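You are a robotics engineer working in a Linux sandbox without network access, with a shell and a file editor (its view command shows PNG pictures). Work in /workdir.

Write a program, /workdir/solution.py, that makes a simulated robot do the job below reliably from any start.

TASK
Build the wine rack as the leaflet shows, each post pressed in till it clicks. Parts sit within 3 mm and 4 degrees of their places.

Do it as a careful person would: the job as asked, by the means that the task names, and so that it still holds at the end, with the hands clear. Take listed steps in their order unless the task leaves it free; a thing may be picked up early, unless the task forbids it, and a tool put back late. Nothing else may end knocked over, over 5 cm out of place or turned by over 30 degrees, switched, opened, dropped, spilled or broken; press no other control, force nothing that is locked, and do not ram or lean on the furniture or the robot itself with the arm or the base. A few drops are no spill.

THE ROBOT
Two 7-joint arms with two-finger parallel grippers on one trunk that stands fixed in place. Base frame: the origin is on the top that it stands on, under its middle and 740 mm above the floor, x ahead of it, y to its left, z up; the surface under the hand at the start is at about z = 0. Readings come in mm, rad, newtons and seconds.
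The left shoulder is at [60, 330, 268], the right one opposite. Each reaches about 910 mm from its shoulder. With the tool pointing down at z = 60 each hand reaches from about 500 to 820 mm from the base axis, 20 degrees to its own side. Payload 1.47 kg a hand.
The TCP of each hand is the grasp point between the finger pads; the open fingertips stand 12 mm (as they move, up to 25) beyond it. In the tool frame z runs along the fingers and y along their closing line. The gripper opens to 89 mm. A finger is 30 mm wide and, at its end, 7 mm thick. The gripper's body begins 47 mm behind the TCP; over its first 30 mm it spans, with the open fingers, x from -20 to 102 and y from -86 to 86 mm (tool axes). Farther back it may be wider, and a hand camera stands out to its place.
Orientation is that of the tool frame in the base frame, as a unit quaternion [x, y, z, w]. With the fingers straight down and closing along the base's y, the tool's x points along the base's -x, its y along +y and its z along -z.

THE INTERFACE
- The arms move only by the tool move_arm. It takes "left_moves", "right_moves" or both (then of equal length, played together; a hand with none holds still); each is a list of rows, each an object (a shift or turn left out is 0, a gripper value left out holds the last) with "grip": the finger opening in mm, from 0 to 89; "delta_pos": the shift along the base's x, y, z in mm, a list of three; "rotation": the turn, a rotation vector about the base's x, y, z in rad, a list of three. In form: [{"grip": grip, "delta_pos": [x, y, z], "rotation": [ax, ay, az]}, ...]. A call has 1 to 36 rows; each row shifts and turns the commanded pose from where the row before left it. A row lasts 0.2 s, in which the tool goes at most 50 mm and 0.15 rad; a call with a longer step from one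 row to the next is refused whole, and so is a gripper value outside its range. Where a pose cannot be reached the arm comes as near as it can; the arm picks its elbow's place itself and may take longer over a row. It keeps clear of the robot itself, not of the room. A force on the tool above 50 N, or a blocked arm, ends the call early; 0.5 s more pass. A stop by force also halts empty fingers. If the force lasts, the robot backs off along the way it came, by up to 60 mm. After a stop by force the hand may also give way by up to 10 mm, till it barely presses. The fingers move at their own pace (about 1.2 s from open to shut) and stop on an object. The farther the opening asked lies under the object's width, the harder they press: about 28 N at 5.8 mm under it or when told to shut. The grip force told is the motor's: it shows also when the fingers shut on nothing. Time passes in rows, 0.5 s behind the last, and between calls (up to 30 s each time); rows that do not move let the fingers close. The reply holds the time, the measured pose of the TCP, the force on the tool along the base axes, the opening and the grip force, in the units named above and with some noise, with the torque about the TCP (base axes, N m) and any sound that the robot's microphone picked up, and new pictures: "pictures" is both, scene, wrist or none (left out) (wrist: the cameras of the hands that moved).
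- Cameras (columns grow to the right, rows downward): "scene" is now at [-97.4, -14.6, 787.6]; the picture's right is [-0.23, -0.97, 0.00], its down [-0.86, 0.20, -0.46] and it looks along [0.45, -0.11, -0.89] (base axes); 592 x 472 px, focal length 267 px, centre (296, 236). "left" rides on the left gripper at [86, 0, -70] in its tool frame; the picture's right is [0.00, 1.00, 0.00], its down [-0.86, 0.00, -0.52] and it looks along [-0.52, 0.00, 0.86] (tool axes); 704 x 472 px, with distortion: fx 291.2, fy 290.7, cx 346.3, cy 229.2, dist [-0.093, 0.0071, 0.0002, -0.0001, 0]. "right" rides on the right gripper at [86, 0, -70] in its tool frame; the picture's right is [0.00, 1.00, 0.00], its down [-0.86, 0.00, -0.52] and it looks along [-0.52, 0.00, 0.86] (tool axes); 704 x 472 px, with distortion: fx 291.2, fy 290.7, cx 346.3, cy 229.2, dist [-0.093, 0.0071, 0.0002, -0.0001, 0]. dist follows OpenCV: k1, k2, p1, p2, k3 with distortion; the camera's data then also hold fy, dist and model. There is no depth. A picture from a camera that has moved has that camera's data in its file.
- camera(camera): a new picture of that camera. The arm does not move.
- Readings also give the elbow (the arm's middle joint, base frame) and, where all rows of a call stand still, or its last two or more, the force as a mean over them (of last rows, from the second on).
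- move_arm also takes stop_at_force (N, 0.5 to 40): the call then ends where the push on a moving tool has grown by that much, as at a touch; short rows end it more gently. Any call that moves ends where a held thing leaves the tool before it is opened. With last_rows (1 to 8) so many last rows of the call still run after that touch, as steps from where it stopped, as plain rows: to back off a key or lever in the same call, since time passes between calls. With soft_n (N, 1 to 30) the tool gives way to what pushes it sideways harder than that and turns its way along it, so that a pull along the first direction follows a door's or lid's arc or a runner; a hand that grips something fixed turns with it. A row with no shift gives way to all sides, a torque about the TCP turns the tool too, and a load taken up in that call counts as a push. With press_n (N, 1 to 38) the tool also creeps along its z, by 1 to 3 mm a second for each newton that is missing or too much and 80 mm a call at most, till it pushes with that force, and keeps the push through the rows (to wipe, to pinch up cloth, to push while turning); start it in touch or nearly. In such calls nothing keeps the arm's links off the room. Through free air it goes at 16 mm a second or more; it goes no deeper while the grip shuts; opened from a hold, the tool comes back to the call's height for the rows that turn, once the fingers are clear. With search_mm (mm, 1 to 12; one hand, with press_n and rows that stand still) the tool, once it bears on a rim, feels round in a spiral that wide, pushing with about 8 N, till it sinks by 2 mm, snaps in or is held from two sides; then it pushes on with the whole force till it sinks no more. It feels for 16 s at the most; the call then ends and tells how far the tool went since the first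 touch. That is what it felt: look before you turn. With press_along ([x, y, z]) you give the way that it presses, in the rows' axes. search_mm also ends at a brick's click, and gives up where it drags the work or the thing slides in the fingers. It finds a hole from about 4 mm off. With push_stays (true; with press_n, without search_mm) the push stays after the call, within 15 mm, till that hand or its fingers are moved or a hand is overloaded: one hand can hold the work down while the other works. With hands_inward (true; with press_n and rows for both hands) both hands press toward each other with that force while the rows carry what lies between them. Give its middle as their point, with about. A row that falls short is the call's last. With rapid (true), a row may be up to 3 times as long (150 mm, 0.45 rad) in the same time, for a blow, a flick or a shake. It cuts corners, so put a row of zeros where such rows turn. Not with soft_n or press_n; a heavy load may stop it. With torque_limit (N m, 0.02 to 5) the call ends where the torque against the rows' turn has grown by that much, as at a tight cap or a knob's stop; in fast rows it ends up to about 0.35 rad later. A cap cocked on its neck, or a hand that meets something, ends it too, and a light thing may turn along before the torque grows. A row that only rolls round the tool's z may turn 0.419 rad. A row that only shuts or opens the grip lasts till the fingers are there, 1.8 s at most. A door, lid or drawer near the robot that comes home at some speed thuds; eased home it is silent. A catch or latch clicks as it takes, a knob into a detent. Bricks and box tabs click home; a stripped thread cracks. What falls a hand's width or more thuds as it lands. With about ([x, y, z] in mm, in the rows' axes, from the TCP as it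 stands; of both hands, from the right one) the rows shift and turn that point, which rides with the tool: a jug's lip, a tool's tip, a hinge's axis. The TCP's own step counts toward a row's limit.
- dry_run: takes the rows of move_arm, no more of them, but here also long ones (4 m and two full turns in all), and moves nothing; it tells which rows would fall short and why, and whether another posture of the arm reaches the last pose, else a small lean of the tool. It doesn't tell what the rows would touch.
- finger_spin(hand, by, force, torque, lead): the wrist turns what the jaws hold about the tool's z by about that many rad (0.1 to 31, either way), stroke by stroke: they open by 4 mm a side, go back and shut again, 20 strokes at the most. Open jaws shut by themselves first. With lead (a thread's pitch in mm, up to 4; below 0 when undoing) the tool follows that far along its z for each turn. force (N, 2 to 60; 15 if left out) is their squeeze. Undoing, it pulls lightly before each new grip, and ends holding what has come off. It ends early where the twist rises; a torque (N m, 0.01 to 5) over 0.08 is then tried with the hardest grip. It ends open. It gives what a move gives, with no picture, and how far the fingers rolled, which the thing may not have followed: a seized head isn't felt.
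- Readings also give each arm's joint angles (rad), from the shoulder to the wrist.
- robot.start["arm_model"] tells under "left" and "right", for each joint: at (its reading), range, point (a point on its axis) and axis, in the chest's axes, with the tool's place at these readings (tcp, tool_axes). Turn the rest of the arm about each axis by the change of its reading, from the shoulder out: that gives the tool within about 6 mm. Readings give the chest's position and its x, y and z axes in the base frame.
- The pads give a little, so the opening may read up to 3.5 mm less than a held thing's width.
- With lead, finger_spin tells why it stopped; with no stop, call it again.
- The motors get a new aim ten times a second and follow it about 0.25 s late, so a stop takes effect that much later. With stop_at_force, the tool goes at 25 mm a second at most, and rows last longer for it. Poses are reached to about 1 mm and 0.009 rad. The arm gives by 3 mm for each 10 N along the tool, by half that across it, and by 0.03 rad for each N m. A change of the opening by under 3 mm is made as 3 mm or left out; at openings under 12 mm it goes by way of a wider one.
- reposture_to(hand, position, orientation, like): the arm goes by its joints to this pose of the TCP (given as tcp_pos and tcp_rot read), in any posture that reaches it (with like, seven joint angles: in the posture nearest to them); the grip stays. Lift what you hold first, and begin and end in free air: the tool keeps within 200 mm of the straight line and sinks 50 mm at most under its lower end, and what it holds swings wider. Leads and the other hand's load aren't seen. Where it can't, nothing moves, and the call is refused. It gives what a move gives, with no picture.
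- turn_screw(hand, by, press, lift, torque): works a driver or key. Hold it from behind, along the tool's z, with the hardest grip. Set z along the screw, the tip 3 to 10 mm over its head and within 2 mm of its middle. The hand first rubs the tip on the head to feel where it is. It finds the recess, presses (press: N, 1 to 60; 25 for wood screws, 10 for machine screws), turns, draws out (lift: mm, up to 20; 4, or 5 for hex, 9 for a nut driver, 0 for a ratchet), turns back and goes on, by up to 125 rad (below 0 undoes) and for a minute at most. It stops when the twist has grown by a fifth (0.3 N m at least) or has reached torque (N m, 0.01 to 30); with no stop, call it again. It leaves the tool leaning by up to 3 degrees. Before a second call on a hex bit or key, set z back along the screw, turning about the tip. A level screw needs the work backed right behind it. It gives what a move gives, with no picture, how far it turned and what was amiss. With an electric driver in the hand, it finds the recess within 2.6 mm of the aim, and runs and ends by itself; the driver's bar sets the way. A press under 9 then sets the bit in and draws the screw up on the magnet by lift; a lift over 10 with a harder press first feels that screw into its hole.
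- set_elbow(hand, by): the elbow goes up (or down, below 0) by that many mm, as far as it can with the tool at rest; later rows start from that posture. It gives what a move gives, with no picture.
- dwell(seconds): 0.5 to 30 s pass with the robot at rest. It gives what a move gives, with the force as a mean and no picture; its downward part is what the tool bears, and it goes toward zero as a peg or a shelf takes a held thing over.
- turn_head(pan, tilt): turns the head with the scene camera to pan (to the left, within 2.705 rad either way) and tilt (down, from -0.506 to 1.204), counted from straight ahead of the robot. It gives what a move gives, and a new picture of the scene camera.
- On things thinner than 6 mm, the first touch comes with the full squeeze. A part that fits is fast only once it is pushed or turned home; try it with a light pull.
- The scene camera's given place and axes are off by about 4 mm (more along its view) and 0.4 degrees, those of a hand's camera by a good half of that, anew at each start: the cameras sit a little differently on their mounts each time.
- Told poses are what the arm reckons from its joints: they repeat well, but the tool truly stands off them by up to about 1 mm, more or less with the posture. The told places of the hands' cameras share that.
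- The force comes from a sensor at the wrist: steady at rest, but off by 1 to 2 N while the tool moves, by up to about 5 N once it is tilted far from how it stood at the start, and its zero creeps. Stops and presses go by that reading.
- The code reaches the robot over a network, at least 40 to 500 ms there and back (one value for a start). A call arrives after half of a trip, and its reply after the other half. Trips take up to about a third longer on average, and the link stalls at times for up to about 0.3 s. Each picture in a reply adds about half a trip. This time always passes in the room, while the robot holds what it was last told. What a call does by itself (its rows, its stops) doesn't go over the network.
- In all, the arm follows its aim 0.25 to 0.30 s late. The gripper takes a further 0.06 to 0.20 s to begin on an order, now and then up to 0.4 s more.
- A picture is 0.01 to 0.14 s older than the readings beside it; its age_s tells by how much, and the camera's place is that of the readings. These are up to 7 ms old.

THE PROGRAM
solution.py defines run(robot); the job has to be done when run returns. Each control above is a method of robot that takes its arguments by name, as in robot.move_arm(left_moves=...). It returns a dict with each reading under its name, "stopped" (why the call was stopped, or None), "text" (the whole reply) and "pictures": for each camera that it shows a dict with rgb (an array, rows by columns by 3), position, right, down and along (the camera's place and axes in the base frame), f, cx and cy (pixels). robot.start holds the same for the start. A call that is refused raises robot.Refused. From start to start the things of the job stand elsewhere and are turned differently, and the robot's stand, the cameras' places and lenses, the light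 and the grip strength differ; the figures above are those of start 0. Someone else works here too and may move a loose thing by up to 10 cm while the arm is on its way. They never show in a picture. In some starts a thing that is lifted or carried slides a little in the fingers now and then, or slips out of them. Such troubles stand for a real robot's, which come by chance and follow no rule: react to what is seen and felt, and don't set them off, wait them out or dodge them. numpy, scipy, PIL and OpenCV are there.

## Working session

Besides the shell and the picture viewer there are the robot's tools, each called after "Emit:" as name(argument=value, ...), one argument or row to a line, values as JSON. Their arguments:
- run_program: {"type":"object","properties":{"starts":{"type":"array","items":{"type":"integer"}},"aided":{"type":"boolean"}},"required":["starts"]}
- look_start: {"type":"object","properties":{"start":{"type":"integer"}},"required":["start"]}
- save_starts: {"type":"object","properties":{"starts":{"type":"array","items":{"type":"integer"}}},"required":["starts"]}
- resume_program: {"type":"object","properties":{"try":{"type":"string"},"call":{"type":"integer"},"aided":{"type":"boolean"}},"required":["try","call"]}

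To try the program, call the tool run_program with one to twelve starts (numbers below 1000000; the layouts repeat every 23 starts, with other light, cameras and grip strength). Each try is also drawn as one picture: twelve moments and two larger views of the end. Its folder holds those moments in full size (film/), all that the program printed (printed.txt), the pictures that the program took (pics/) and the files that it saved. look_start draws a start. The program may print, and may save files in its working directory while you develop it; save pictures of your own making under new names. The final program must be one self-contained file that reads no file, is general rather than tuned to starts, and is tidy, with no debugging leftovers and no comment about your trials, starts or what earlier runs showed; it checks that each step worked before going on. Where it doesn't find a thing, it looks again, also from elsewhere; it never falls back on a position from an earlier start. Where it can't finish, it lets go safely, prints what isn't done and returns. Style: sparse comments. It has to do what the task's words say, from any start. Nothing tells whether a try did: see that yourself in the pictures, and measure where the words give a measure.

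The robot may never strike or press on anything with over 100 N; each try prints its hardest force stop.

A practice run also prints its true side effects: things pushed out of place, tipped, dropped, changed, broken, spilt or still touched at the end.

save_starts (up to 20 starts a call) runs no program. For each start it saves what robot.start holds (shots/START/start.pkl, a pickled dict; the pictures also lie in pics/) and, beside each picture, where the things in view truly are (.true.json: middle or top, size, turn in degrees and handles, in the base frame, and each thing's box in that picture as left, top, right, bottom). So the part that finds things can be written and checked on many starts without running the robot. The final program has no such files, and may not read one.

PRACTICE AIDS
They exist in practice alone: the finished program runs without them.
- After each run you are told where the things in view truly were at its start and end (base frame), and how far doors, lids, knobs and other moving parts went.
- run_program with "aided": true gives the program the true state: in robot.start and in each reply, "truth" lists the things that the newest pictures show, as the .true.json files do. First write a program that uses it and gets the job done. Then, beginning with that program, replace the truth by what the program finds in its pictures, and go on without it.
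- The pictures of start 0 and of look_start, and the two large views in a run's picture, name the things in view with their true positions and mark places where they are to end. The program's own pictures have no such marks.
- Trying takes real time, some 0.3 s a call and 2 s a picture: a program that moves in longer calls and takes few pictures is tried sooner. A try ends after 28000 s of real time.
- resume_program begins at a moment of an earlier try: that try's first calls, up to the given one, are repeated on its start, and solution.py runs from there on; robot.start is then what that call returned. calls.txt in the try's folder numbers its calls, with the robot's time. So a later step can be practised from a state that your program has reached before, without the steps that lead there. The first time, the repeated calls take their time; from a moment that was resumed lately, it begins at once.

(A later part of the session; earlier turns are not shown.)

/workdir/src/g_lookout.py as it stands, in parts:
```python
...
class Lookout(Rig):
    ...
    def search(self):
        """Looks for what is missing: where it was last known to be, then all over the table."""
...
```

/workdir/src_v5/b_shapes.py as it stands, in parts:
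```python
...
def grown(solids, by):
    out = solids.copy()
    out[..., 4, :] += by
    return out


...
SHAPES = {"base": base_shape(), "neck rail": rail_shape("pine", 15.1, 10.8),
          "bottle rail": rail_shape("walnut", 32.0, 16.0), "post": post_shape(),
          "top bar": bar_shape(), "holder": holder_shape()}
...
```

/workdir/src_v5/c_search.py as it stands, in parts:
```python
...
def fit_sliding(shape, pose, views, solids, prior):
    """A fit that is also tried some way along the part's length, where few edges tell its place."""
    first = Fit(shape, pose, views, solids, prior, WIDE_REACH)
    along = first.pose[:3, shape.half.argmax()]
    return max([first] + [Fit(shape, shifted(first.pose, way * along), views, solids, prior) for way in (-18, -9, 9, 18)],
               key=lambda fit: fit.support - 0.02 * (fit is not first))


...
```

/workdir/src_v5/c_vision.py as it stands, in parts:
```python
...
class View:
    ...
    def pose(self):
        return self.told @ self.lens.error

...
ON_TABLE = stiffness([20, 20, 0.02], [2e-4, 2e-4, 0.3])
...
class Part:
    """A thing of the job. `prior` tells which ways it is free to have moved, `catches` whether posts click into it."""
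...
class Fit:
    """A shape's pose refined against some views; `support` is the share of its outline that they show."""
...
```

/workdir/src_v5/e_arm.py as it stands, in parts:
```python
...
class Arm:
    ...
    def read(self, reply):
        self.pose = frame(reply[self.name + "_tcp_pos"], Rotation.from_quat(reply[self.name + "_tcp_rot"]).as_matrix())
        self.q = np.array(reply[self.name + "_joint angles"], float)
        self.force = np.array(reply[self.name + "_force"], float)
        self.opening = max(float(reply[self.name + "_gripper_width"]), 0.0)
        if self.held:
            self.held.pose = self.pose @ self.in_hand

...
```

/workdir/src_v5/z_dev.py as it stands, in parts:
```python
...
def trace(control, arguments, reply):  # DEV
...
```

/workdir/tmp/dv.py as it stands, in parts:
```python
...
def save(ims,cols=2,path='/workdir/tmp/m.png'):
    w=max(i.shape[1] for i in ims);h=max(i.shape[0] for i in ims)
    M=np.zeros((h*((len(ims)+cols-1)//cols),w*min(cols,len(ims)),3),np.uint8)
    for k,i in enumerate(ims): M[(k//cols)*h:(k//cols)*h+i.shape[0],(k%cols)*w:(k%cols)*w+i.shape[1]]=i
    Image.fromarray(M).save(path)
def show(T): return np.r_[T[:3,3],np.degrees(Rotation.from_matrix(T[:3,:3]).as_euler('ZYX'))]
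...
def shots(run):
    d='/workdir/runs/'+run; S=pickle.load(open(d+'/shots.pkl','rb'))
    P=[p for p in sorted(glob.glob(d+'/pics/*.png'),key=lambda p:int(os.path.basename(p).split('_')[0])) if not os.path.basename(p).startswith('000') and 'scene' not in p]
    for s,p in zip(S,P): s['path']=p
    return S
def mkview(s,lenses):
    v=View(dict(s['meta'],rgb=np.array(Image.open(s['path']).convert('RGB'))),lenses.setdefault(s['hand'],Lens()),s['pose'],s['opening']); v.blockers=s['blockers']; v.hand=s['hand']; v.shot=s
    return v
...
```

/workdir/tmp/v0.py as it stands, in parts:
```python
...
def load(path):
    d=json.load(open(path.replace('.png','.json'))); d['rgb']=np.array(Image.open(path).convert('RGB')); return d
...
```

```bash
cd /workdir; cat > tmp/r5.py <<'E'
import re,glob,numpy as np
num=lambda s:[float(x) for x in re.findall(r'-?\d+\.?\d*',s)]
for f in sorted(glob.glob('/workdir/runs/026_*/trace.txt')):
    L=open(f).read().split('\n')
    for i,l in enumerate(L):
        if l.startswith('  drag'):
            a,b,c=[num(x) for x in re.findall(r'\[([^\]]*)\]',l)]
            t=[x for x in L[i+1:i+12] if 'stop_at_force' in x]; p=[x for x in L[i+1:i+12] if 'press_n' in x]
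            g=lambda x:(num(re.search(r'-> \[([^\]]*)\]',x).group(1))[2],num(re.search(r'F\[([^\]]*)\]',x).group(1)))
            nxt=next((x for x in L[i+1:] if x.startswith(('  drag','  pick'))),'')
            print(f[-13:-10],np.round(a[:2]),'spot',np.round(b[:2]),'yaw %.0f p %.0f'%(b[3],b[4]),'touch %+.1f'%(g(t[0])[0]-b[2]-18) if t else '-', g(t[0])[1] if t else '', 'end %.0f'%g(p[0])[0] if p else '',g(p[0])[1] if p else '',nxt[:7])
E
python tmp/r5.py; grep -n -A9 "^  drag" runs/026_start135/trace.txt | cut -c1-330 | sed -n 11,22p
```

```text
124 [  0. 103.] spot [ -2. 106.] yaw -76 p 14 touch +1.0 [-1.3, 0.7, 1.2] end 62 [-1.1, 0.6, 0.5]   pick 
124 [   2. -111.] spot [   2. -110.] yaw 104 p -29 touch +0.4 [-0.2, -0.2, 0.0] end 38 [-0.1, -0.3, -0.1]   drag 
124 [   2. -111.] spot [  -0. -108.] yaw 104 p -14 touch +4.6 [-0.7, 0.6, 1.2] end 44 [-0.8, 0.6, 1.1]   drag 
124 [   2. -112.] spot [  -0. -108.] yaw 104 p -14 touch +4.1 [-1.1, 0.4, 1.4] end 40 [-0.9, 0.7, 0.6]   drag 
124 [   2. -111.] spot [   4. -113.] yaw -76 p 46 touch +0.5 [-0.2, -0.6, 0.6] end 47 [-0.1, -0.2, -0.2]   drag 
124 [   2. -137.] spot [  -0. -125.] yaw 104 p -14 touch -2.6 [-1.0, 1.2, 1.5] end 47 [-1.3, 0.9, 2.5]   pick 
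126 [  2. 107.] spot [ 10. 102.] yaw 178 p 14 touch -0.3 [0.5, -0.6, 0.1] end 64 [3.1, 0.4, 7.7]   pick 
126 [-158.    2.] spot [-152.    2.] yaw 178 p 29 touch +3.8 [1.1, -0.5, 0.8] end 34 [1.5, -0.5, -0.1]   pick 
127 [ -0. 103.] spot [  0. 106.] yaw -92 p 14 touch +0.4 [-0.6, -0.2, 1.8] end 45 [-0.1, -0.7, 0.5]   pick 
127 [  -2. -108.] spot [  -2. -104.] yaw 88 p -14 touch +5.9 [0.0, -1.0, 2.5] end 47 [0.2, -0.8, 0.8]   drag 
127 [  -2. -108.] spot [  -2. -105.] yaw 88 p -14 touch +5.0 [0.2, -1.0, 1.3] end 50 [0.3, -0.8, 1.1]   drag 
127 [  -2. -108.] spot [  -2. -104.] yaw 88 p -14 touch +5.3 [0.2, -1.1, 2.1] end 48 [0.5, -0.9, 1.2]   drag 
127 [  -2. -108.] spot [  -2. -104.] yaw 88 p -14 touch +5.0 [0.4, -1.1, 1.6] end 51 [0.5, -0.9, 1.0]   drag 
127 [  -2. -108.] spot [  -2. -104.] yaw 88 p -14 touch +5.3 [0.4, -0.9, 2.1] end 51 [0.2, -1.2, 1.1]   drag 
127 [  -2. -108.] spot [  -2. -104.] yaw 88 p -14 touch +5.2 [0.0, -1.5, 3.0] end 51 [0.2, -1.1, 1.3]   drag 
127 [  -2. -108.] spot [  -6. -109.] yaw -122 p 46 touch +0.2 [-0.7, -1.8, 2.5] end 64 [-0.5, -2.1, 2.8] 
131 [  -1. -103.] spot [   5. -114.] yaw 131 p 14 touch -0.9 [0.0, -0.2, 0.6] end 36 [-0.1, -0.1, 0.1]   pick 
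131 [   1. -115.] spot [  -0. -112.] yaw 99 p -14 touch +0.3 [-0.2, -0.2, 1.2] end 34 [0.2, -0.4, 0.2]   drag 
131 [   1. -115.] spot [  -0. -111.] yaw 99 p -14 touch +0.1 [0.1, -0.3, 0.3] end 33 [0.4, -0.2, 0.2]   drag 
131 [   1. -114.] spot [  -1. -110.] yaw 99 p -14 touch +4.2 [0.4, -0.4, 0.4] end 42 [0.2, -0.4, 0.2]   drag 
131 [   1. -132.] spot [  -1. -120.] yaw 99 p -14 touch -0.1 [0.0, -0.3, 3.2] end 49 [-1.0, -0.3, 4.5]   pick 
134 [   2. -114.] spot [   3. -127.] yaw 97 p 14 touch -1.3 [-0.8, 0.2, 2.6] end 36 [0.1, -0.3, 0.6]   drag 
134 [   2. -114.] spot [   3. -128.] yaw 97 p 14 touch +0.4 [-0.3, -0.2, 0.5] end 37 [0.2, -0.3, 0.3]   drag 
134 [   1. -114.] spot [   2. -128.] yaw 97 p 14 touch +0.1 [-0.3, 0.3, 1.2] end 36 [-0.1, -0.3, 0.5]   drag 
134 [   0. -114.] spot [   2. -128.] yaw 97 p 14 touch +0.4 [-0.3, -0.5, 0.3] end 37 [-0.2, -0.4, 0.3]   drag 
134 [  -0. -114.] spot [   1. -118.] yaw 97 p 14 touch +0.2 [-0.8, 0.1, 2.8] end 47 [-0.1, 0.3, 0.2]   pick 
134 [   1. -108.] spot [   1. -107.] yaw 97 p -29 touch +0.6 [-1.0, -0.5, -0.8] end 36 [-1.0, -0.5, -1.1]   drag 
134 [   2. -108.] spot [   2. -110.] yaw -83 p 46 touch -1.2 [-1.0, -1.0, -1.1] end 47 [-1.5, -1.0, -1.5]   pick 
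135 [  3. 106.] spot [-81. 104.] yaw -83 p -14 touch +7.7 [-0.5, 0.3, 0.5] end 37 [-0.3, 0.3, 0.2]   drag 
135 [  3. 106.] spot [-124.  105.] yaw 157 p 46 -      drag 
135 [  3. 106.] spot [-124.  105.] yaw 157 p 46 touch +1.2 [-0.3, -1.4, 1.6] end 61 [-0.2, -0.8, 0.6]   pick 
136 [  2. 114.] spot [  1. 106.] yaw -96 p -14 touch +6.3 [0.6, 0.0, 0.2] end 36 [0.8, 0.1, -0.8]   drag 
136 [  2. 114.] spot [  1. 101.] yaw -96 p -14 touch +7.7 [0.3, -0.1, 0.4] end 39 [0.5, -0.4, -0.2]   drag 
136 [  2. 114.] spot [  6. 114.] yaw 54 p 46 touch +1.3 [0.1, 0.9, -0.6] end 52 [0.3, 0.8, -1.4]   pick 
--
626:  drag right [  2.63 105.64  -1.03  -0.94  -0.01   0.  ] [-123.86  105.26   44.62  157.49   45.84   -0.01] [-54.79 -71.4   -0.01]
627-   #433 t=698/880 right rep dq 0.01  -> [327.6, -177.8, 173.1] F[-0.5, -1.1, 0.6] w88.6 
628-   #434 t=700/886 right 1 rows [0 0 0] 0.0  -> [335.0, -180.9, 178.4] F[8.6, -4.4, 6.4] w21.2 
629-   #435 t=701/889 right 4 rows [ -0.1   0.  -94.8]   -> [346.9, -184.3, 165.2] F[-0.8, -0.1, 0.4] w0.0 ['stops so far: 1, the hardest at 62 N', 'stopped in row 3 (right hand): the force on the tool passed its limit at 62 N (the readings are from after the stop); the commanded pose is now the measured one']
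630-SETBACK the right arm was held up
631-   #436 t=702/891 right 4 rows [-2.7 -1.5 79.9]   -> [345.3, -186.4, 245.9] F[-0.2, -1.1, 0.4] w0.0 ['stops so far: 1, the hardest at 62 N']
632-STEP 14 bottle rail call 436
633:  drag right [  2.63 105.64  -1.03  -0.94  -0.01   0.  ] [-123.86  105.26   44.62  157.49   45.84   -0.01] [-54.79 -71.4   -0.01]
634-   #437 t=713/918 right rep dq 0.01  -> [345.6, -187.1, 326.5] F[-0.2, -1.2, 0.4] w0.0 ['stops so far: 1, the hardest at 62 N']
635-   #438 t=715/919 right rep dq 0.02  -> [327.1, -177.6, 173.5] F[-0.6, -1.3, 0.3] w0.0 ['stops so far: 1, the hardest at 62 N']
636-   #439 t=716/920 right 1 rows [0 0 0] 0.0  -> [327.3, -177.7, 173.9] F[-0.2, -1.1, 0.6] w0.0 ['stops so far: 1, the hardest at 62 N']
```

```bash
cd /workdir; grep -v "^   #" runs/026_start136/trace.txt | grep -nE "top bar|STEP 1[56]|SETBACK" | cut -c1-190 | tail -32; cd tmp; python - <<'E' 2>/dev/null
from dv import *
S=shots('026_start136')
for s in (S[20],S[-1]): print([(k,show(p).round().tolist()) for k,p,h in s['parts'] if k in('top bar','holder')])
E
```

```text
250:    confirm top bar [ 342.79 -575.65   19.87   -0.29    0.42    1.02] [0.57 0.51 0.5 ] 0.73 0.73 74.0
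252:    confirm top bar [ 343.07 -575.64   19.99   -0.33    0.41    0.02] [0.28 0.01 0.12] 0.81 0.81 69.0
266:    confirm top bar [368.58 107.51   5.35 167.31   1.14   2.01] [ 1.72 -2.45 -9.32] 0.9 0.9 70.0
268:    confirm top bar [367.94 110.55  15.06 167.42   1.16   1.76] [-0.64  3.05  9.72] 0.84 0.84 90.0
285:    confirm top bar [ 342.78 -575.54   18.96    0.01    0.18    0.2 ] [-0.29  0.1  -1.03] 0.61 0.61 93.0
287:    confirm top bar [ 343.29 -564.      4.31    0.36    0.38   -0.65] [  0.51  11.54 -14.66] 0.8 0.8 84.0
291:SETBACK the bottle rail slipped out of the right hand
296:SETBACK the bottle rail lay too near the rack
298:    confirm top bar [367.6  109.8   15.47 166.85   0.52   0.1 ] [-0.34 -0.76  0.41] 0.75 0.75 510.0
302:SETBACK the bottle rail lay too near the rack
304:    confirm top bar [368.1  109.77  15.8  167.     0.11  -1.25] [ 0.5  -0.03  0.33] 0.8 0.8 514.5
308:SETBACK the bottle rail lay too near the rack
310:    confirm top bar [367.76 109.91  16.08 167.24  -0.23  -2.26] [-0.34  0.14  0.28] 0.82 0.82 518.0
330:STEP 15 top bar call 507
332:    confirm top bar [367.32 110.39  15.15 166.91   0.04  -2.26] [-0.44  0.48 -0.93] 0.9 0.9 99.0
333:    confirm top bar [366.33 110.09  14.71 166.96  -0.14  -2.29] [-1.   -0.29 -0.44] 0.87 0.87 99.0
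353:STEP 16 top bar call 553
354:SETBACK no top bar can be reached
355:STEP 16 top bar call 553
356:SETBACK no top bar can be reached
357:STEP 16 top bar call 553
358:SETBACK no top bar can be reached
359:STEP 16 top bar call 553
360:SETBACK no top bar can be reached
361:STEP 16 top bar call 553
362:SETBACK no top bar can be reached
363:STEP 16 top bar call 553
364:SETBACK no top bar can be reached
365:STEP 16 top bar call 553
366:SETBACK no top bar can be reached
367:STEP 16 top bar call 553
368:SETBACK no top bar can be reached
[('holder', [343.0, 235.0, 9.0, 0.0, -0.0, -0.0]), ('holder', [343.0, -516.0, 9.0, 180.0, 0.0, -0.0]), ('top bar', [365.0, 111.0, 14.0, 167.0, 0.0, -2.0]), ('top bar', [343.0, -576.0, 19.0, -0.0, 0.0, 2.0])]
[('holder', [343.0, 235.0, 9.0, 0.0, -0.0, -0.0]), ('holder', [343.0, -516.0, 9.0, 180.0, 0.0, -0.0]), ('top bar', [347.0, -233.0, 264.0, 156.0, -0.0, 0.0]), ('top bar', [343.0, -564.0, 4.0, 0.0, 0.0, -1.0])]
```

```bash
cd /workdir; cat src/c_search.py | sed -n 1,180p; grep -n -A14 "def fit_sliding\|^class Part\|^def credit\|^def best_views" src/c_vision.py
```

```text
from c_vision import *  # DEV


# ---------------------------------------------------------------- searching by colour

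ANYWHERE = np.array([[-3000.0, -3000.0], [3000.0, 3000.0]])
RAILS = ("neck rail", "bottle rail")


class Cloud:
    """The colours that some views show at the cells of a block of space."""

    CELL = 5.0

    def __init__(self, views, low, high, solids=NO_SOLIDS, table=ANYWHERE):
        axes = [np.arange(a, b + 1, self.CELL) for a, b in zip(low, high)]
        self.low, self.shape, self.points = np.array(low, float), [len(axis) for axis in axes], lattice(*axes)
        self.labels = np.array([view.labels_at(self.points, solids, table) for view in views])
        self.seen = (self.labels != UNSEEN).sum(0)

    def votes(self, colour):
        return (self.labels == LABEL[colour]).sum(0)

    def evidence(self, colour):
        share = (self.votes(colour) - self.votes("table")) / np.maximum(self.seen, 2)
        return ndimage.gaussian_filter(np.maximum(share, 0).reshape(self.shape), 0.7, mode="nearest")

    def erase(self, colour, pose, half):
        within = (np.abs(apply(inverse(pose), self.points)) < half).all(1)
        self.labels[within & (self.labels == LABEL[colour])] = OTHER

    def best_place(self, colour, core, halo, attitudes, heights, random):
        """The pose that has most of the colour at its core points and least at its halo points."""
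        field = np.pad(self.evidence(colour), 1)
        offsets = np.concatenate([core, halo])
        weights = np.r_[np.full(len(core), 1 / len(core)), np.full(len(halo), -0.5 / max(len(halo), 1))]

        def scores(centres, rots, order):
            cells = (centres[:, None] + offsets @ np.swapaxes(rots, -1, -2) - self.low) / self.CELL + 1
            return ndimage.map_coordinates(field, np.moveaxis(cells, -1, 0), order=order, prefilter=False) @ weights

        z = self.points[:, 2]
        seeds = self.points[(field[1:-1, 1:-1, 1:-1].ravel() > 0.25) & (z >= heights[0]) & (z <= heights[1])]
        if not len(seeds):
            return None, 0.0
        seeds = random.permutation(seeds)[:int(6e6 / len(attitudes) / len(offsets))]
        table = np.array([scores(seeds, rot, 0) for rot in attitudes])
        attitude, seed = np.unravel_index(table.argmax(), table.shape)
        pose, level = frame(seeds[seed], attitudes[attitude]), np.allclose(attitudes[:, 2, 2], 1)
        for size in (1, 1, 0.6, 0.4, 0.25):
            twists = size * random.normal(size=(300, 6)) * ([7, 7, 0, 0, 0, 0.05] if level else [6, 6, 4, 0.07, 0.07, 0.07])
            found = scores(pose[:3, 3] + twists[:, :3], rotvec(twists[:, 3:]) @ pose[:3, :3], 1)
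            pose = twisted(pose, twists[np.argsort(-found)[:12]].mean(0))
        return pose, found.max()


def attitudes(yaws, tilts=(0,)):
    """Rotations of the x axis to so many headings at each of these tilts (degrees)."""
    return Rotation.from_euler("ZY", [(yaw * 360 / yaws, tilt) for tilt in tilts for yaw in range(yaws)
                                      if tilt or yaw < yaws / 2], degrees=True).as_matrix()


def footprint(length, width):
    """Points inside a flat rectangle and points round it."""
    xs, ys = np.linspace(-1, 1, 11) * (length / 2 - 5), np.linspace(-1, 1, 1 + int(width / 30)) * max(width / 2 - 11, 0)
    sides = lattice(xs[1::2], np.array(SIGNS) * (width / 2 + 9), [0])
    return lattice(xs, ys, [0]), np.concatenate([sides, lattice(np.array(SIGNS) * (length / 2 + 8), ys, [0])])


def resting_poses(kind, axis):
    """How a part whose length runs along the x axis of `axis` may rest on the table or in a holder."""
    flat = frame(axis[:3, 3] * [1, 1, 0], rotvec(EZ * heading(axis)))
    if kind == "base":
        return [flat @ frame(18 * EZ)]
    if kind == "holder":
        return [flat @ turn(EZ, a) @ frame([0, -28, 9]) for a in (0, np.pi)]
    if kind == "post" and abs(axis[2, 0]) > 0.7:
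        return [frame(flat[:3, 3] + 51 * EZ)]
    if kind == "post":
        return [flat @ frame(11 * EZ) @ turn(EY, s * np.pi / 2) for s in SIGNS]
    height, off = (16, 7) if kind == "top bar" else (18, 0)
    return ([flat @ frame(height * EZ) @ turn(EX, a) for a in (0, np.pi)]
            + [flat @ frame(11 * EZ) @ turn(EX, s * np.pi / 2) @ frame(-off * EZ) for s in SIGNS])


def leaning_poses(kind, axis):
    if kind == "post":
        return [axis @ turn(EY, s * np.pi / 2) for s in SIGNS]
    return [axis @ turn(EX, k * np.pi / 4) @ frame(-7 * EZ * (kind == "top bar")) for k in range(8)]


LOOSE = stiffness(12, 0.25)
NEARLY_FLAT = stiffness([20, 20, 3], [0.01, 0.01, 0.3])
WIDE_REACH = (9.0, 5.0, 3.0, 1.5)


def best_views(views, pose, solids, count=5):
    spots = apply(pose, np.vstack([np.eye(3), -np.eye(3)]) * [50, 12, 20])
    worth = [view.sees(spots, [solids]).mean() / np.linalg.norm(view.pose[:3, 3] - pose[:3, 3]) for view in views]
    return [views[i] for i in np.argsort(worth)[::-1][:count] if worth[i] > 0]


def locate(kind, cloud, random, leaning=False):
    """Takes the likeliest patch for this kind of part out of the cloud, as a frame with x along its length."""
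    shape = SHAPES[kind]
    length, width = (POST_BODY, WIDTH) if kind == "post" else 2 * shape.half[:2]
    if kind == "post":
        turns, heights = attitudes(24, (0, 20, 40, 65, 90)), (5, 300)
    elif leaning and width < 30:
        turns, heights = attitudes(60, (0, 6, 13, 22, 35)), (5, 300)
    else:
        turns, heights = attitudes(72), (10, 25) if kind == "top bar" else (15, 15)
    axis, score = cloud.best_place(shape.colour, *footprint(length, width), turns, heights, random)
    if score < 0.15:
        return None
    cloud.erase(shape.colour, axis, [length / 2 + 8, width / 2 + 5, 22])
    return axis


def credit(shape, fit, views, solids):
    """How well the views bear out a fit, by its edges and by its colour."""
    return min(fit.support, 1.5 * tint(shape, fit.pose, views, solids))


def fit_sliding(shape, pose, views, solids, prior):
    """A fit that is also tried some way along the part's length, where few edges tell its place."""
    first = Fit(shape, pose, views, solids, prior, WIDE_REACH)
    along = first.pose[:3, shape.half.argmax()]
    return max([first] + [Fit(shape, shifted(first.pose, way * along), views, solids, prior) for way in (-18, -9, 9, 18)],
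               key=lambda fit: fit.support - 0.02 * (fit is not first))


def identify(kind, axis, views, solids, leaning=False):
    """The best fit among the ways that such a part can lie along this axis, and its credit."""
    shape, views = SHAPES[kind], best_views(views, axis, solids)
    trials = [(pose, NEARLY_FLAT if kind == "top bar" else ON_TABLE) for pose in resting_poses(kind, axis)]
    if leaning and kind != "base":
        trials += [(pose, LOOSE) for pose in leaning_poses(kind, axis)]

    def merit(fit):
        return fit.support - 0.03 * (fit.prior is LOOSE) - 0.03 * max(sunk(shape, fit.pose, solids) - 3, 0)

    fits = [Fit(shape, pose, views, solids, prior, WIDE_REACH) for pose, prior in trials]
    first = np.array([f.support for f in fits])  # DEV
    fits = [fit_sliding(shape, fit.pose, views, solids, fit.prior) for fit in sorted(fits, key=merit)[-3:]]
    best = max(fits, key=merit)
    report("   identify", kind, show(axis), show(best.pose), first, np.array([f.support for f in fits]), len(views), tint(shape, best.pose, views, solids))  # DEV
    return best, credit(shape, best, views, solids)


def find_table(ground):
    """The table's corners (low, high) from a cloud of the plane z = 0."""
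    grey = (ground.votes("table") > ground.seen / 3).reshape(ground.shape[:2])
    patches, _ = ndimage.label(ndimage.binary_opening(grey, iterations=2))
    sizes = np.bincount(patches.ravel())
    grey = (patches > 0) & (sizes[patches] > 0.05 * sizes[1:].max())
    spans = [np.flatnonzero(grey.sum(1 - axis) > 25)[[0, -1]] for axis in (0, 1)]
    return ground.low[:2] + ground.CELL * np.array(spans).T


def find_leaflet(ground, table, random):
    """The rough pose of the leaflet's board, which leans back from its foot, or None."""
    ground.labels[:, ground.points[:, 0] > table[1, 0] - 10] = OTHER
    across = np.linspace(-205, 205, 15)
    core = np.concatenate([lattice([0, 8], across, [0]), lattice([40, 80], [-205, 205], [0])])
    halo = np.concatenate([lattice([-14], across, [0]), lattice([0, 40, 80], [-225, 225], [0])])
    turns = Rotation.from_rotvec(np.outer(np.linspace(-0.8, 0.8, 33), EZ)).as_matrix()
    foot, score = ground.best_place("cream", core, halo, turns, (0, 0), random)
    report("   leaflet", show(foot), score)  # DEV
    return foot @ frame(-7 * EX) @ turn(EY, 0.5) if score > 0.15 else None


def leaflet_solids(pose, views=(), screens=NO_SOLIDS):
    """The space that the leaflet takes up, with a margin that is slim if the views show its edges well."""
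    if pose is None:
        return NO_SOLIDS
    fit = Fit(LEAFLET, pose, views, screens, stiffness([20, 20, 0.1], [0.002, 0.02, 0.1]), WIDE_REACH)
    report("   leaflet", show(fit.pose), fit.support)  # DEV
    pose, margin = (fit.pose, [2, 8, 0]) if fit.support > 0.55 else (pose, [8, 14, 0])
    return placed(pose, grown(LEAFLET.solids, margin))
248:class Part:
249-    """A thing of the job. `prior` tells which ways it is free to have moved, `catches` whether posts click into it."""
250-
251-    def __init__(self, kind, pose, prior=ON_TABLE):
252-        self.kind, self.shape, self.pose, self.prior = kind, SHAPES[kind], pose, prior
253-        self.first_seen, self.catches = pose[:3, 3], None
254-
255-    @property
256-    def solids(self):
257-        return placed(self.pose, self.shape.solids)
258-
259-    @property
260-    def position(self):
261-        return self.pose[:3, 3]
262-
```

```bash
cd /workdir; cat tmp/vs.py; grep -n "^ON_TABLE\|^def stiffness" -A3 src/c_vision.py | head -16; sed -n '/^class Fit/,/^class Part/p' src/c_vision.py; grep -n -B3 -E "confirm top bar \[(368.58| 343.29)" runs/026_start136/trace.txt | cut -c1-150
```

```text
from dv import *
def shotview(run,n):
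    S=shots(run); s=min(S,key=lambda s:abs(s['n']-n)); v=mkview(s,{}); v.lens.error=s['error']; return v,s
if __name__=='__main__':
    run=sys.argv[1]; ims=[]; k=float(os.environ.get('K',1))
    for n in sys.argv[2:]:
        v,s=shotview(run,int(n)); P=[Part(k_,p) for k_,p,h in s['parts']]; print(s['n'],s['path'],show(s['pose']))
        im=draw(v,P,k=2,rot=False) if not os.environ.get('RAW') else cv2.resize(np.array(Image.open(s['path']).convert('RGB')),None,fx=2,fy=2,interpolation=cv2.INTER_CUBIC)
        ims.append(cv2.resize(im,None,fx=k/2,fy=k/2,interpolation=cv2.INTER_AREA))
    save(ims,2 if k<=1.2 else 1)
237:def stiffness(shift, spin, axes=np.eye(3)):
238-    """Prior on a twist: standard deviations (mm, rad) along the given axes."""
239-    sigma = np.concatenate([np.broadcast_to(shift, 3), np.broadcast_to(spin, 3)])
240-    basis = np.kron(np.eye(2), axes)
--
244:ON_TABLE = stiffness([20, 20, 0.02], [2e-4, 2e-4, 0.3])
245-NO_SOLIDS = np.zeros((0, 6, 3))
246-
247-
class Fit:
    """A shape's pose refined against some views; `support` is the share of its outline that they show."""

    def __init__(self, shape, pose, views, others=NO_SOLIDS, prior=ON_TABLE, reach=(6.0, 3.0, 1.0)):
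        self.pose, self.prior = pose, prior
        for reach_mm in reach:
            matches = [Matches(view, shape, self.pose, others, reach_mm) for view in views]
            matches = [m for m in matches if len(m.points)]
            for scale in (0.8 + reach_mm, 0.8 + reach_mm / 2, 0.7 + reach_mm / 4):
                self.information = prior.copy()
                pull = prior @ np.concatenate(step_between(pose, self.pose))
                for match in matches:
                    misfit, slope, _ = match.linearise(self.pose)
                    weighted = slope.T * match.trust(misfit, scale)
                    self.information += weighted @ slope
                    pull += weighted @ misfit
                self.pose = twisted(self.pose, -np.linalg.solve(self.information, pull))
        self.seen = sum(match.expected.sum() for match in matches)
        found = sum(match.trust(match.linearise(self.pose)[0], 1.8).sum() for match in matches)
        self.support = found / max(self.seen, 1.0)


def calibrate(parts, views, solids_besides):
    """Refines the parts' poses and the hand cameras' errors together."""
    lenses = list({id(view.lens): view.lens for view in views}.values())
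    starts = [part.pose for part in parts]
    priors = [part.prior for part in parts] + [stiffness(3.0, 0.006)] * len(lenses)
    size = 6 * (len(parts) + len(lenses))
    for reach_mm in (7.0, 5.0, 3.0, 2.0, 1.0):
        matches = [(i, Matches(view, part.shape, part.pose, others, reach_mm))
                   for i, (part, others) in enumerate(zip(parts, map(solids_besides, parts))) for view in views]
        for scale in (0.8 + reach_mm, 0.8 + reach_mm / 2, 0.6 + reach_mm / 4):
            information, pull = np.zeros((size, size)), np.zeros(size)
            offsets = [step_between(start, part.pose) for start, part in zip(starts, parts)]
            offsets += [step_between(np.eye(4), lens.error) for lens in lenses]
            for i, (prior, offset) in enumerate(zip(priors, offsets)):
                information[6 * i:6 * i + 6, 6 * i:6 * i + 6] = prior
                pull[6 * i:6 * i + 6] = prior @ np.concatenate(offset)
            for i, match in matches:
                if len(match.points):
                    misfit, of_part, of_lens = match.linearise(parts[i].pose)
                    j = len(parts) + lenses.index(match.view.lens)
                    index = np.r_[6 * i:6 * i + 6, 6 * j:6 * j + 6]
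                    slope = np.hstack([of_part, of_lens])
                    weighted = slope.T * match.trust(misfit, scale)
                    information[np.ix_(index, index)] += weighted @ slope
                    pull[index] += weighted @ misfit
            step = -np.linalg.solve(information, pull).reshape(-1, 6)
            for part, twist in zip(parts, step):
                part.pose = twisted(part.pose, twist)
            for lens, twist in zip(lenses, step[len(parts):]):
                lens.error = lens.error @ twisted(np.eye(4), twist)


def tint(shape, pose, views, others):
    """The share of the shape's visible faces that show its colour."""
    points, normals = apply(pose, shape.skin[:, 0] - 2 * shape.skin[:, 1]), shape.skin[:, 1] @ pose[:3, :3].T
    own, labels = placed(pose, grown(shape.solids, -1)), [np.zeros(0, np.int8)]
    for view in views:
        seen = (unit(view.pose[:3, 3] - points) * normals).sum(1) > 0.4
        seen[seen] = view.sees(points[seen] + 3 * normals[seen], [own, others])
        labels.append(colour_labels(view.colours_at(points[seen]), view.white))
    labels = np.concatenate(labels)
    return ((labels == LABEL[shape.colour]).sum() + 0.5) / (len(labels) + 1)
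527-   #348 t=539/781 right rep dq 0.01  -> [357.7, 171.7, 141.1] F[-0.2, 0.3, -0.3] w43.5 
528-   #349 t=540/781 right 1 rows [-0.  -0.1 -0. ]   -> [357.7, 171.3, 141.4] F[0.0, 0.2, -0.3] w43.5 
529-    confirm neck rail [358.62 172.16  18.01   0.48  -0.     0.  ] [1.06 0.88 0.  ] 0.9 0.9 172.5
530:    confirm top bar [368.58 107.51   5.35 167.31   1.14   2.01] [ 1.72 -2.45 -9.32] 0.9 0.9 70.0
--
566-    confirm top bar [ 342.78 -575.54   18.96    0.01    0.18    0.2 ] [-0.29  0.1  -1.03] 0.61 0.61 93.0
567-   #374 t=570/814 right 3 rows [  0.3  -0.  -71.4]   -> [327.9, -659.9, 70.1] F[-0.1, 0.2, -0.2] w44.4 
568-    confirm bottle rail [ 327.3  -660.39   18.03    8.93    0.     -0.  ] [-0.14 -0.19  0.01] 0.89 0.89 161.0
569:    confirm top bar [ 343.29 -564.      4.31    0.36    0.38   -0.65] [  0.51  11.54 -14.66] 0.8 0.8 84.0
```

```bash
cd /workdir; diff -q src src_v5 | head; cat runs/02[136]_*/trace.txt | grep "    confirm" | python -c "
import sys,re,numpy as np,collections
D=collections.defaultdict(list)
for l in sys.stdin:
    k=l.split('[')[0].replace('confirm','').strip(); a,b=[[float(x) for x in s.split()] for s in re.findall(r'\[([^\]]*)\]',l)]
    sup,sc,seen=map(float,l.split(']')[-1].split())
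    if sc>.5: D[k].append(b+[sup,seen])
for k,v in D.items():
    v=np.array(v); print(k,len(v),'|dz|>2:',(abs(v[:,2])>2).sum(),'>5:',(abs(v[:,2])>5).sum(),'|dxy|>3:',(np.hypot(v[:,0],v[:,1])>3).sum(),'>8:',(np.hypot(v[:,0],v[:,1])>8).sum())
"
```

```text
Files src/g_lookout.py and src_v5/g_lookout.py differ
Files src/h_plan.py and src_v5/h_plan.py differ
Files src/i_build.py and src_v5/i_build.py differ
neck rail 562 |dz|>2: 5 >5: 1 |dxy|>3: 0 >8: 0
bottle rail 616 |dz|>2: 2 >5: 0 |dxy|>3: 2 >8: 0
post 1083 |dz|>2: 4 >5: 3 |dxy|>3: 6 >8: 0
top bar 388 |dz|>2: 106 >5: 19 |dxy|>3: 68 >8: 11
```

```bash
cd /workdir/tmp; grep -n -A12 "def mkview" dv.py; cat > r6.py <<'E'
from dv import *
import re,warnings; warnings.simplefilter('ignore')
res=[]
for run in sys.argv[1:]:
    S=shots(run); byn={s['n']:s for s in S}; L=open(f'/workdir/runs/{run}/trace.txt').read().split('\n')
    n=0; first=None; ref=None
    for l in L:
        m=re.match(r'   #(\d+) ',l)
        if m: n=int(m.group(1))
        if l.startswith('STEP') and first is None: first=n
        if l.startswith('    confirm top bar') and n+1 in byn and float(l.split()[-1])<220:
            s=byn[n+1]
            if ref is None: ref=[p for k,p,h in min((x for x in S if x['n']>first),key=lambda x:x['n'])['parts'] if k=='top bar']
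            got=np.array([float(x) for x in re.findall(r'\[([^\]]*)\]',l)[0].split()])
            p0=min(ref,key=lambda p:np.linalg.norm(p[:3,3]-got[:3]))
            if np.linalg.norm(p0[:3,3]-got[:3])>28: continue
            v=mkview(s,{}); v.lens.error=s['error']; v.blockers=s['blockers']
            P=[Part(k,p) for k,p,h in s['parts'] if not(k=='top bar' and np.linalg.norm(p[:3,3]-got[:3])<30)]
            scr=np.concatenate([grown(p.solids,-.5) for p in P]); sh=SHAPES['top bar']
            f=Fit(sh,p0,[v],scr,ON_TABLE); g=fit_sliding(sh,p0,[v],scr,ON_TABLE) if f.support<.75 else f
            res.append([np.linalg.norm(got[:3]-p0[:3,3]),float(l.split()[-3]),np.linalg.norm(f.pose[:3,3]-p0[:3,3]),f.support,np.linalg.norm(g.pose[:3,3]-p0[:3,3]),g.support,f.seen])
r=np.array(res); np.save('r6_%s.npy'%sys.argv[1],r)
E
(timeout 500 python r6.py $(cd ../runs; ls -d 026_*) > r6a.txt 2>&1 & timeout 500 python r6.py $(cd ../runs; ls -d 021_*) > r6b.txt 2>&1; wait); tail -3 r6a.txt r6b.txt; python - <<'E'
import numpy as np,glob
np.set_printoptions(precision=2,suppress=True)
r=np.concatenate([np.load(f) for f in glob.glob('r6_*.npy')]); print(len(r))
for n,i in (('old',0),('locked',2),('locked+slide',4)): print(n,'shift pct',np.percentile(r[:,i],[50,80,95,99,100]),'support',np.percentile(r[:,i+1],[0,1,5,25,50]))
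print(r[(r[:,5]<.6)|(r[:,4]>4)])
E
```

```text
51:def mkview(s,lenses):
52-    v=View(dict(s['meta'],rgb=np.array(Image.open(s['path']).convert('RGB'))),lenses.setdefault(s['hand'],Lens()),s['pose'],s['opening']); v.blockers=s['blockers']; v.hand=s['hand']; v.shot=s
53-    return v
54-def views(run):
55-    L={}; return [mkview(s,L) for s in shots(run)]
56-VERB=[True]
57-c_search.show=show; c_search.report=lambda *a:VERB[0] and print(*[round(x,2) if isinstance(x,float) else x for x in a])tail: option used in invalid context -- 3
Traceback (most recent call last):
  File "<stdin>", line 3, in <module>
ValueError: need at least one array to concatenate
```

```bash
cd /workdir/tmp; tail -n 4 r6a.txt; tail -n 4 r6b.txt
```

```text
Traceback (most recent call last):
  File "/workdir/tmp/r6.py", line 15, in <module>
    p0=min(ref,key=lambda p:np.linalg.norm(p[:3,3]-got[:3]))
ValueError: min() iterable argument is empty
Traceback (most recent call last):
  File "/workdir/tmp/r6.py", line 15, in <module>
    p0=min(ref,key=lambda p:np.linalg.norm(p[:3,3]-got[:3]))
ValueError: min() iterable argument is empty
```

```bash
cd /workdir/tmp; python - <<'E'
s=open('r6.py').read()
s=s.replace("min((x for x in S if x['n']>first),key=lambda x:x['n'])['parts']","next(x for x in S if x['n']>(first or 0) and sum(k=='top bar' for k,_,_ in x['parts'])==2)['parts']").replace("and float(l.split()[-1])<220:","and float(l.split()[-1])<220 and first:")
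open('r6.py','w').write(s)
E
(timeout 500 python r6.py $(cd ../runs; ls -d 026_*) > r6a.txt 2>&1 & timeout 500 python r6.py $(cd ../runs; ls -d 021_*) > r6b.txt 2>&1; wait); tail -n 3 r6a.txt; tail -n 3 r6b.txt; python - <<'E'
import numpy as np,glob
np.set_printoptions(precision=2,suppress=True)
r=np.concatenate([np.load(f) for f in glob.glob('r6_*.npy')]); print(len(r))
for n,i in (('old',0),('locked',2),('locked+slide',4)): print(n,'shift pct',np.percentile(r[:,i],[50,80,95,99,100]),'support',np.percentile(r[:,i+1],[0,1,5,25,50]))
print(r[(r[:,5]<.6)|(r[:,4]>4)][:30])
E
```

```text
282
old shift pct [ 2.18  4.77  9.46 16.92 24.62] support [0.12 0.64 0.77 0.88 0.94]
locked shift pct [ 0.85  1.29  2.   22.59 66.05] support [0.06 0.49 0.63 0.77 0.86]
locked+slide shift pct [ 0.85  1.31  2.2  18.64 61.13] support [0.11 0.49 0.64 0.77 0.86]
[[  3.33   0.85   0.6    0.56   0.57   0.56 109.  ]
 [  3.42   0.95  17.97   0.92  17.97   0.92  70.  ]
 [  2.02   0.87   0.5    0.52   0.6    0.53  92.  ]
 [ 15.77   0.12   1.43   0.06  15.67   0.11 158.  ]
 [  7.88   0.65   1.21   0.49   1.21   0.5  117.  ]
 [  8.14   0.86   1.32   0.53   1.37   0.53  64.  ]
 [  8.51   0.98  46.93   0.63  14.71   0.83  77.  ]
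 [  8.7    0.81   8.26   0.58  13.53   0.71  95.  ]
 [  6.76   0.67   1.21   0.46   1.37   0.47  89.  ]
 [  9.67   0.92  66.05   0.35  61.13   0.34 104.  ]
 [  4.74   0.95  42.26   0.62  21.46   0.64  65.  ]
 [  4.35   0.94   0.67   0.7   27.08   0.74  82.  ]
 [ 19.16   0.8    0.93   0.52   0.93   0.52 107.  ]
 [  7.27   0.94   3.19   0.52   3.26   0.53  88.  ]]
```

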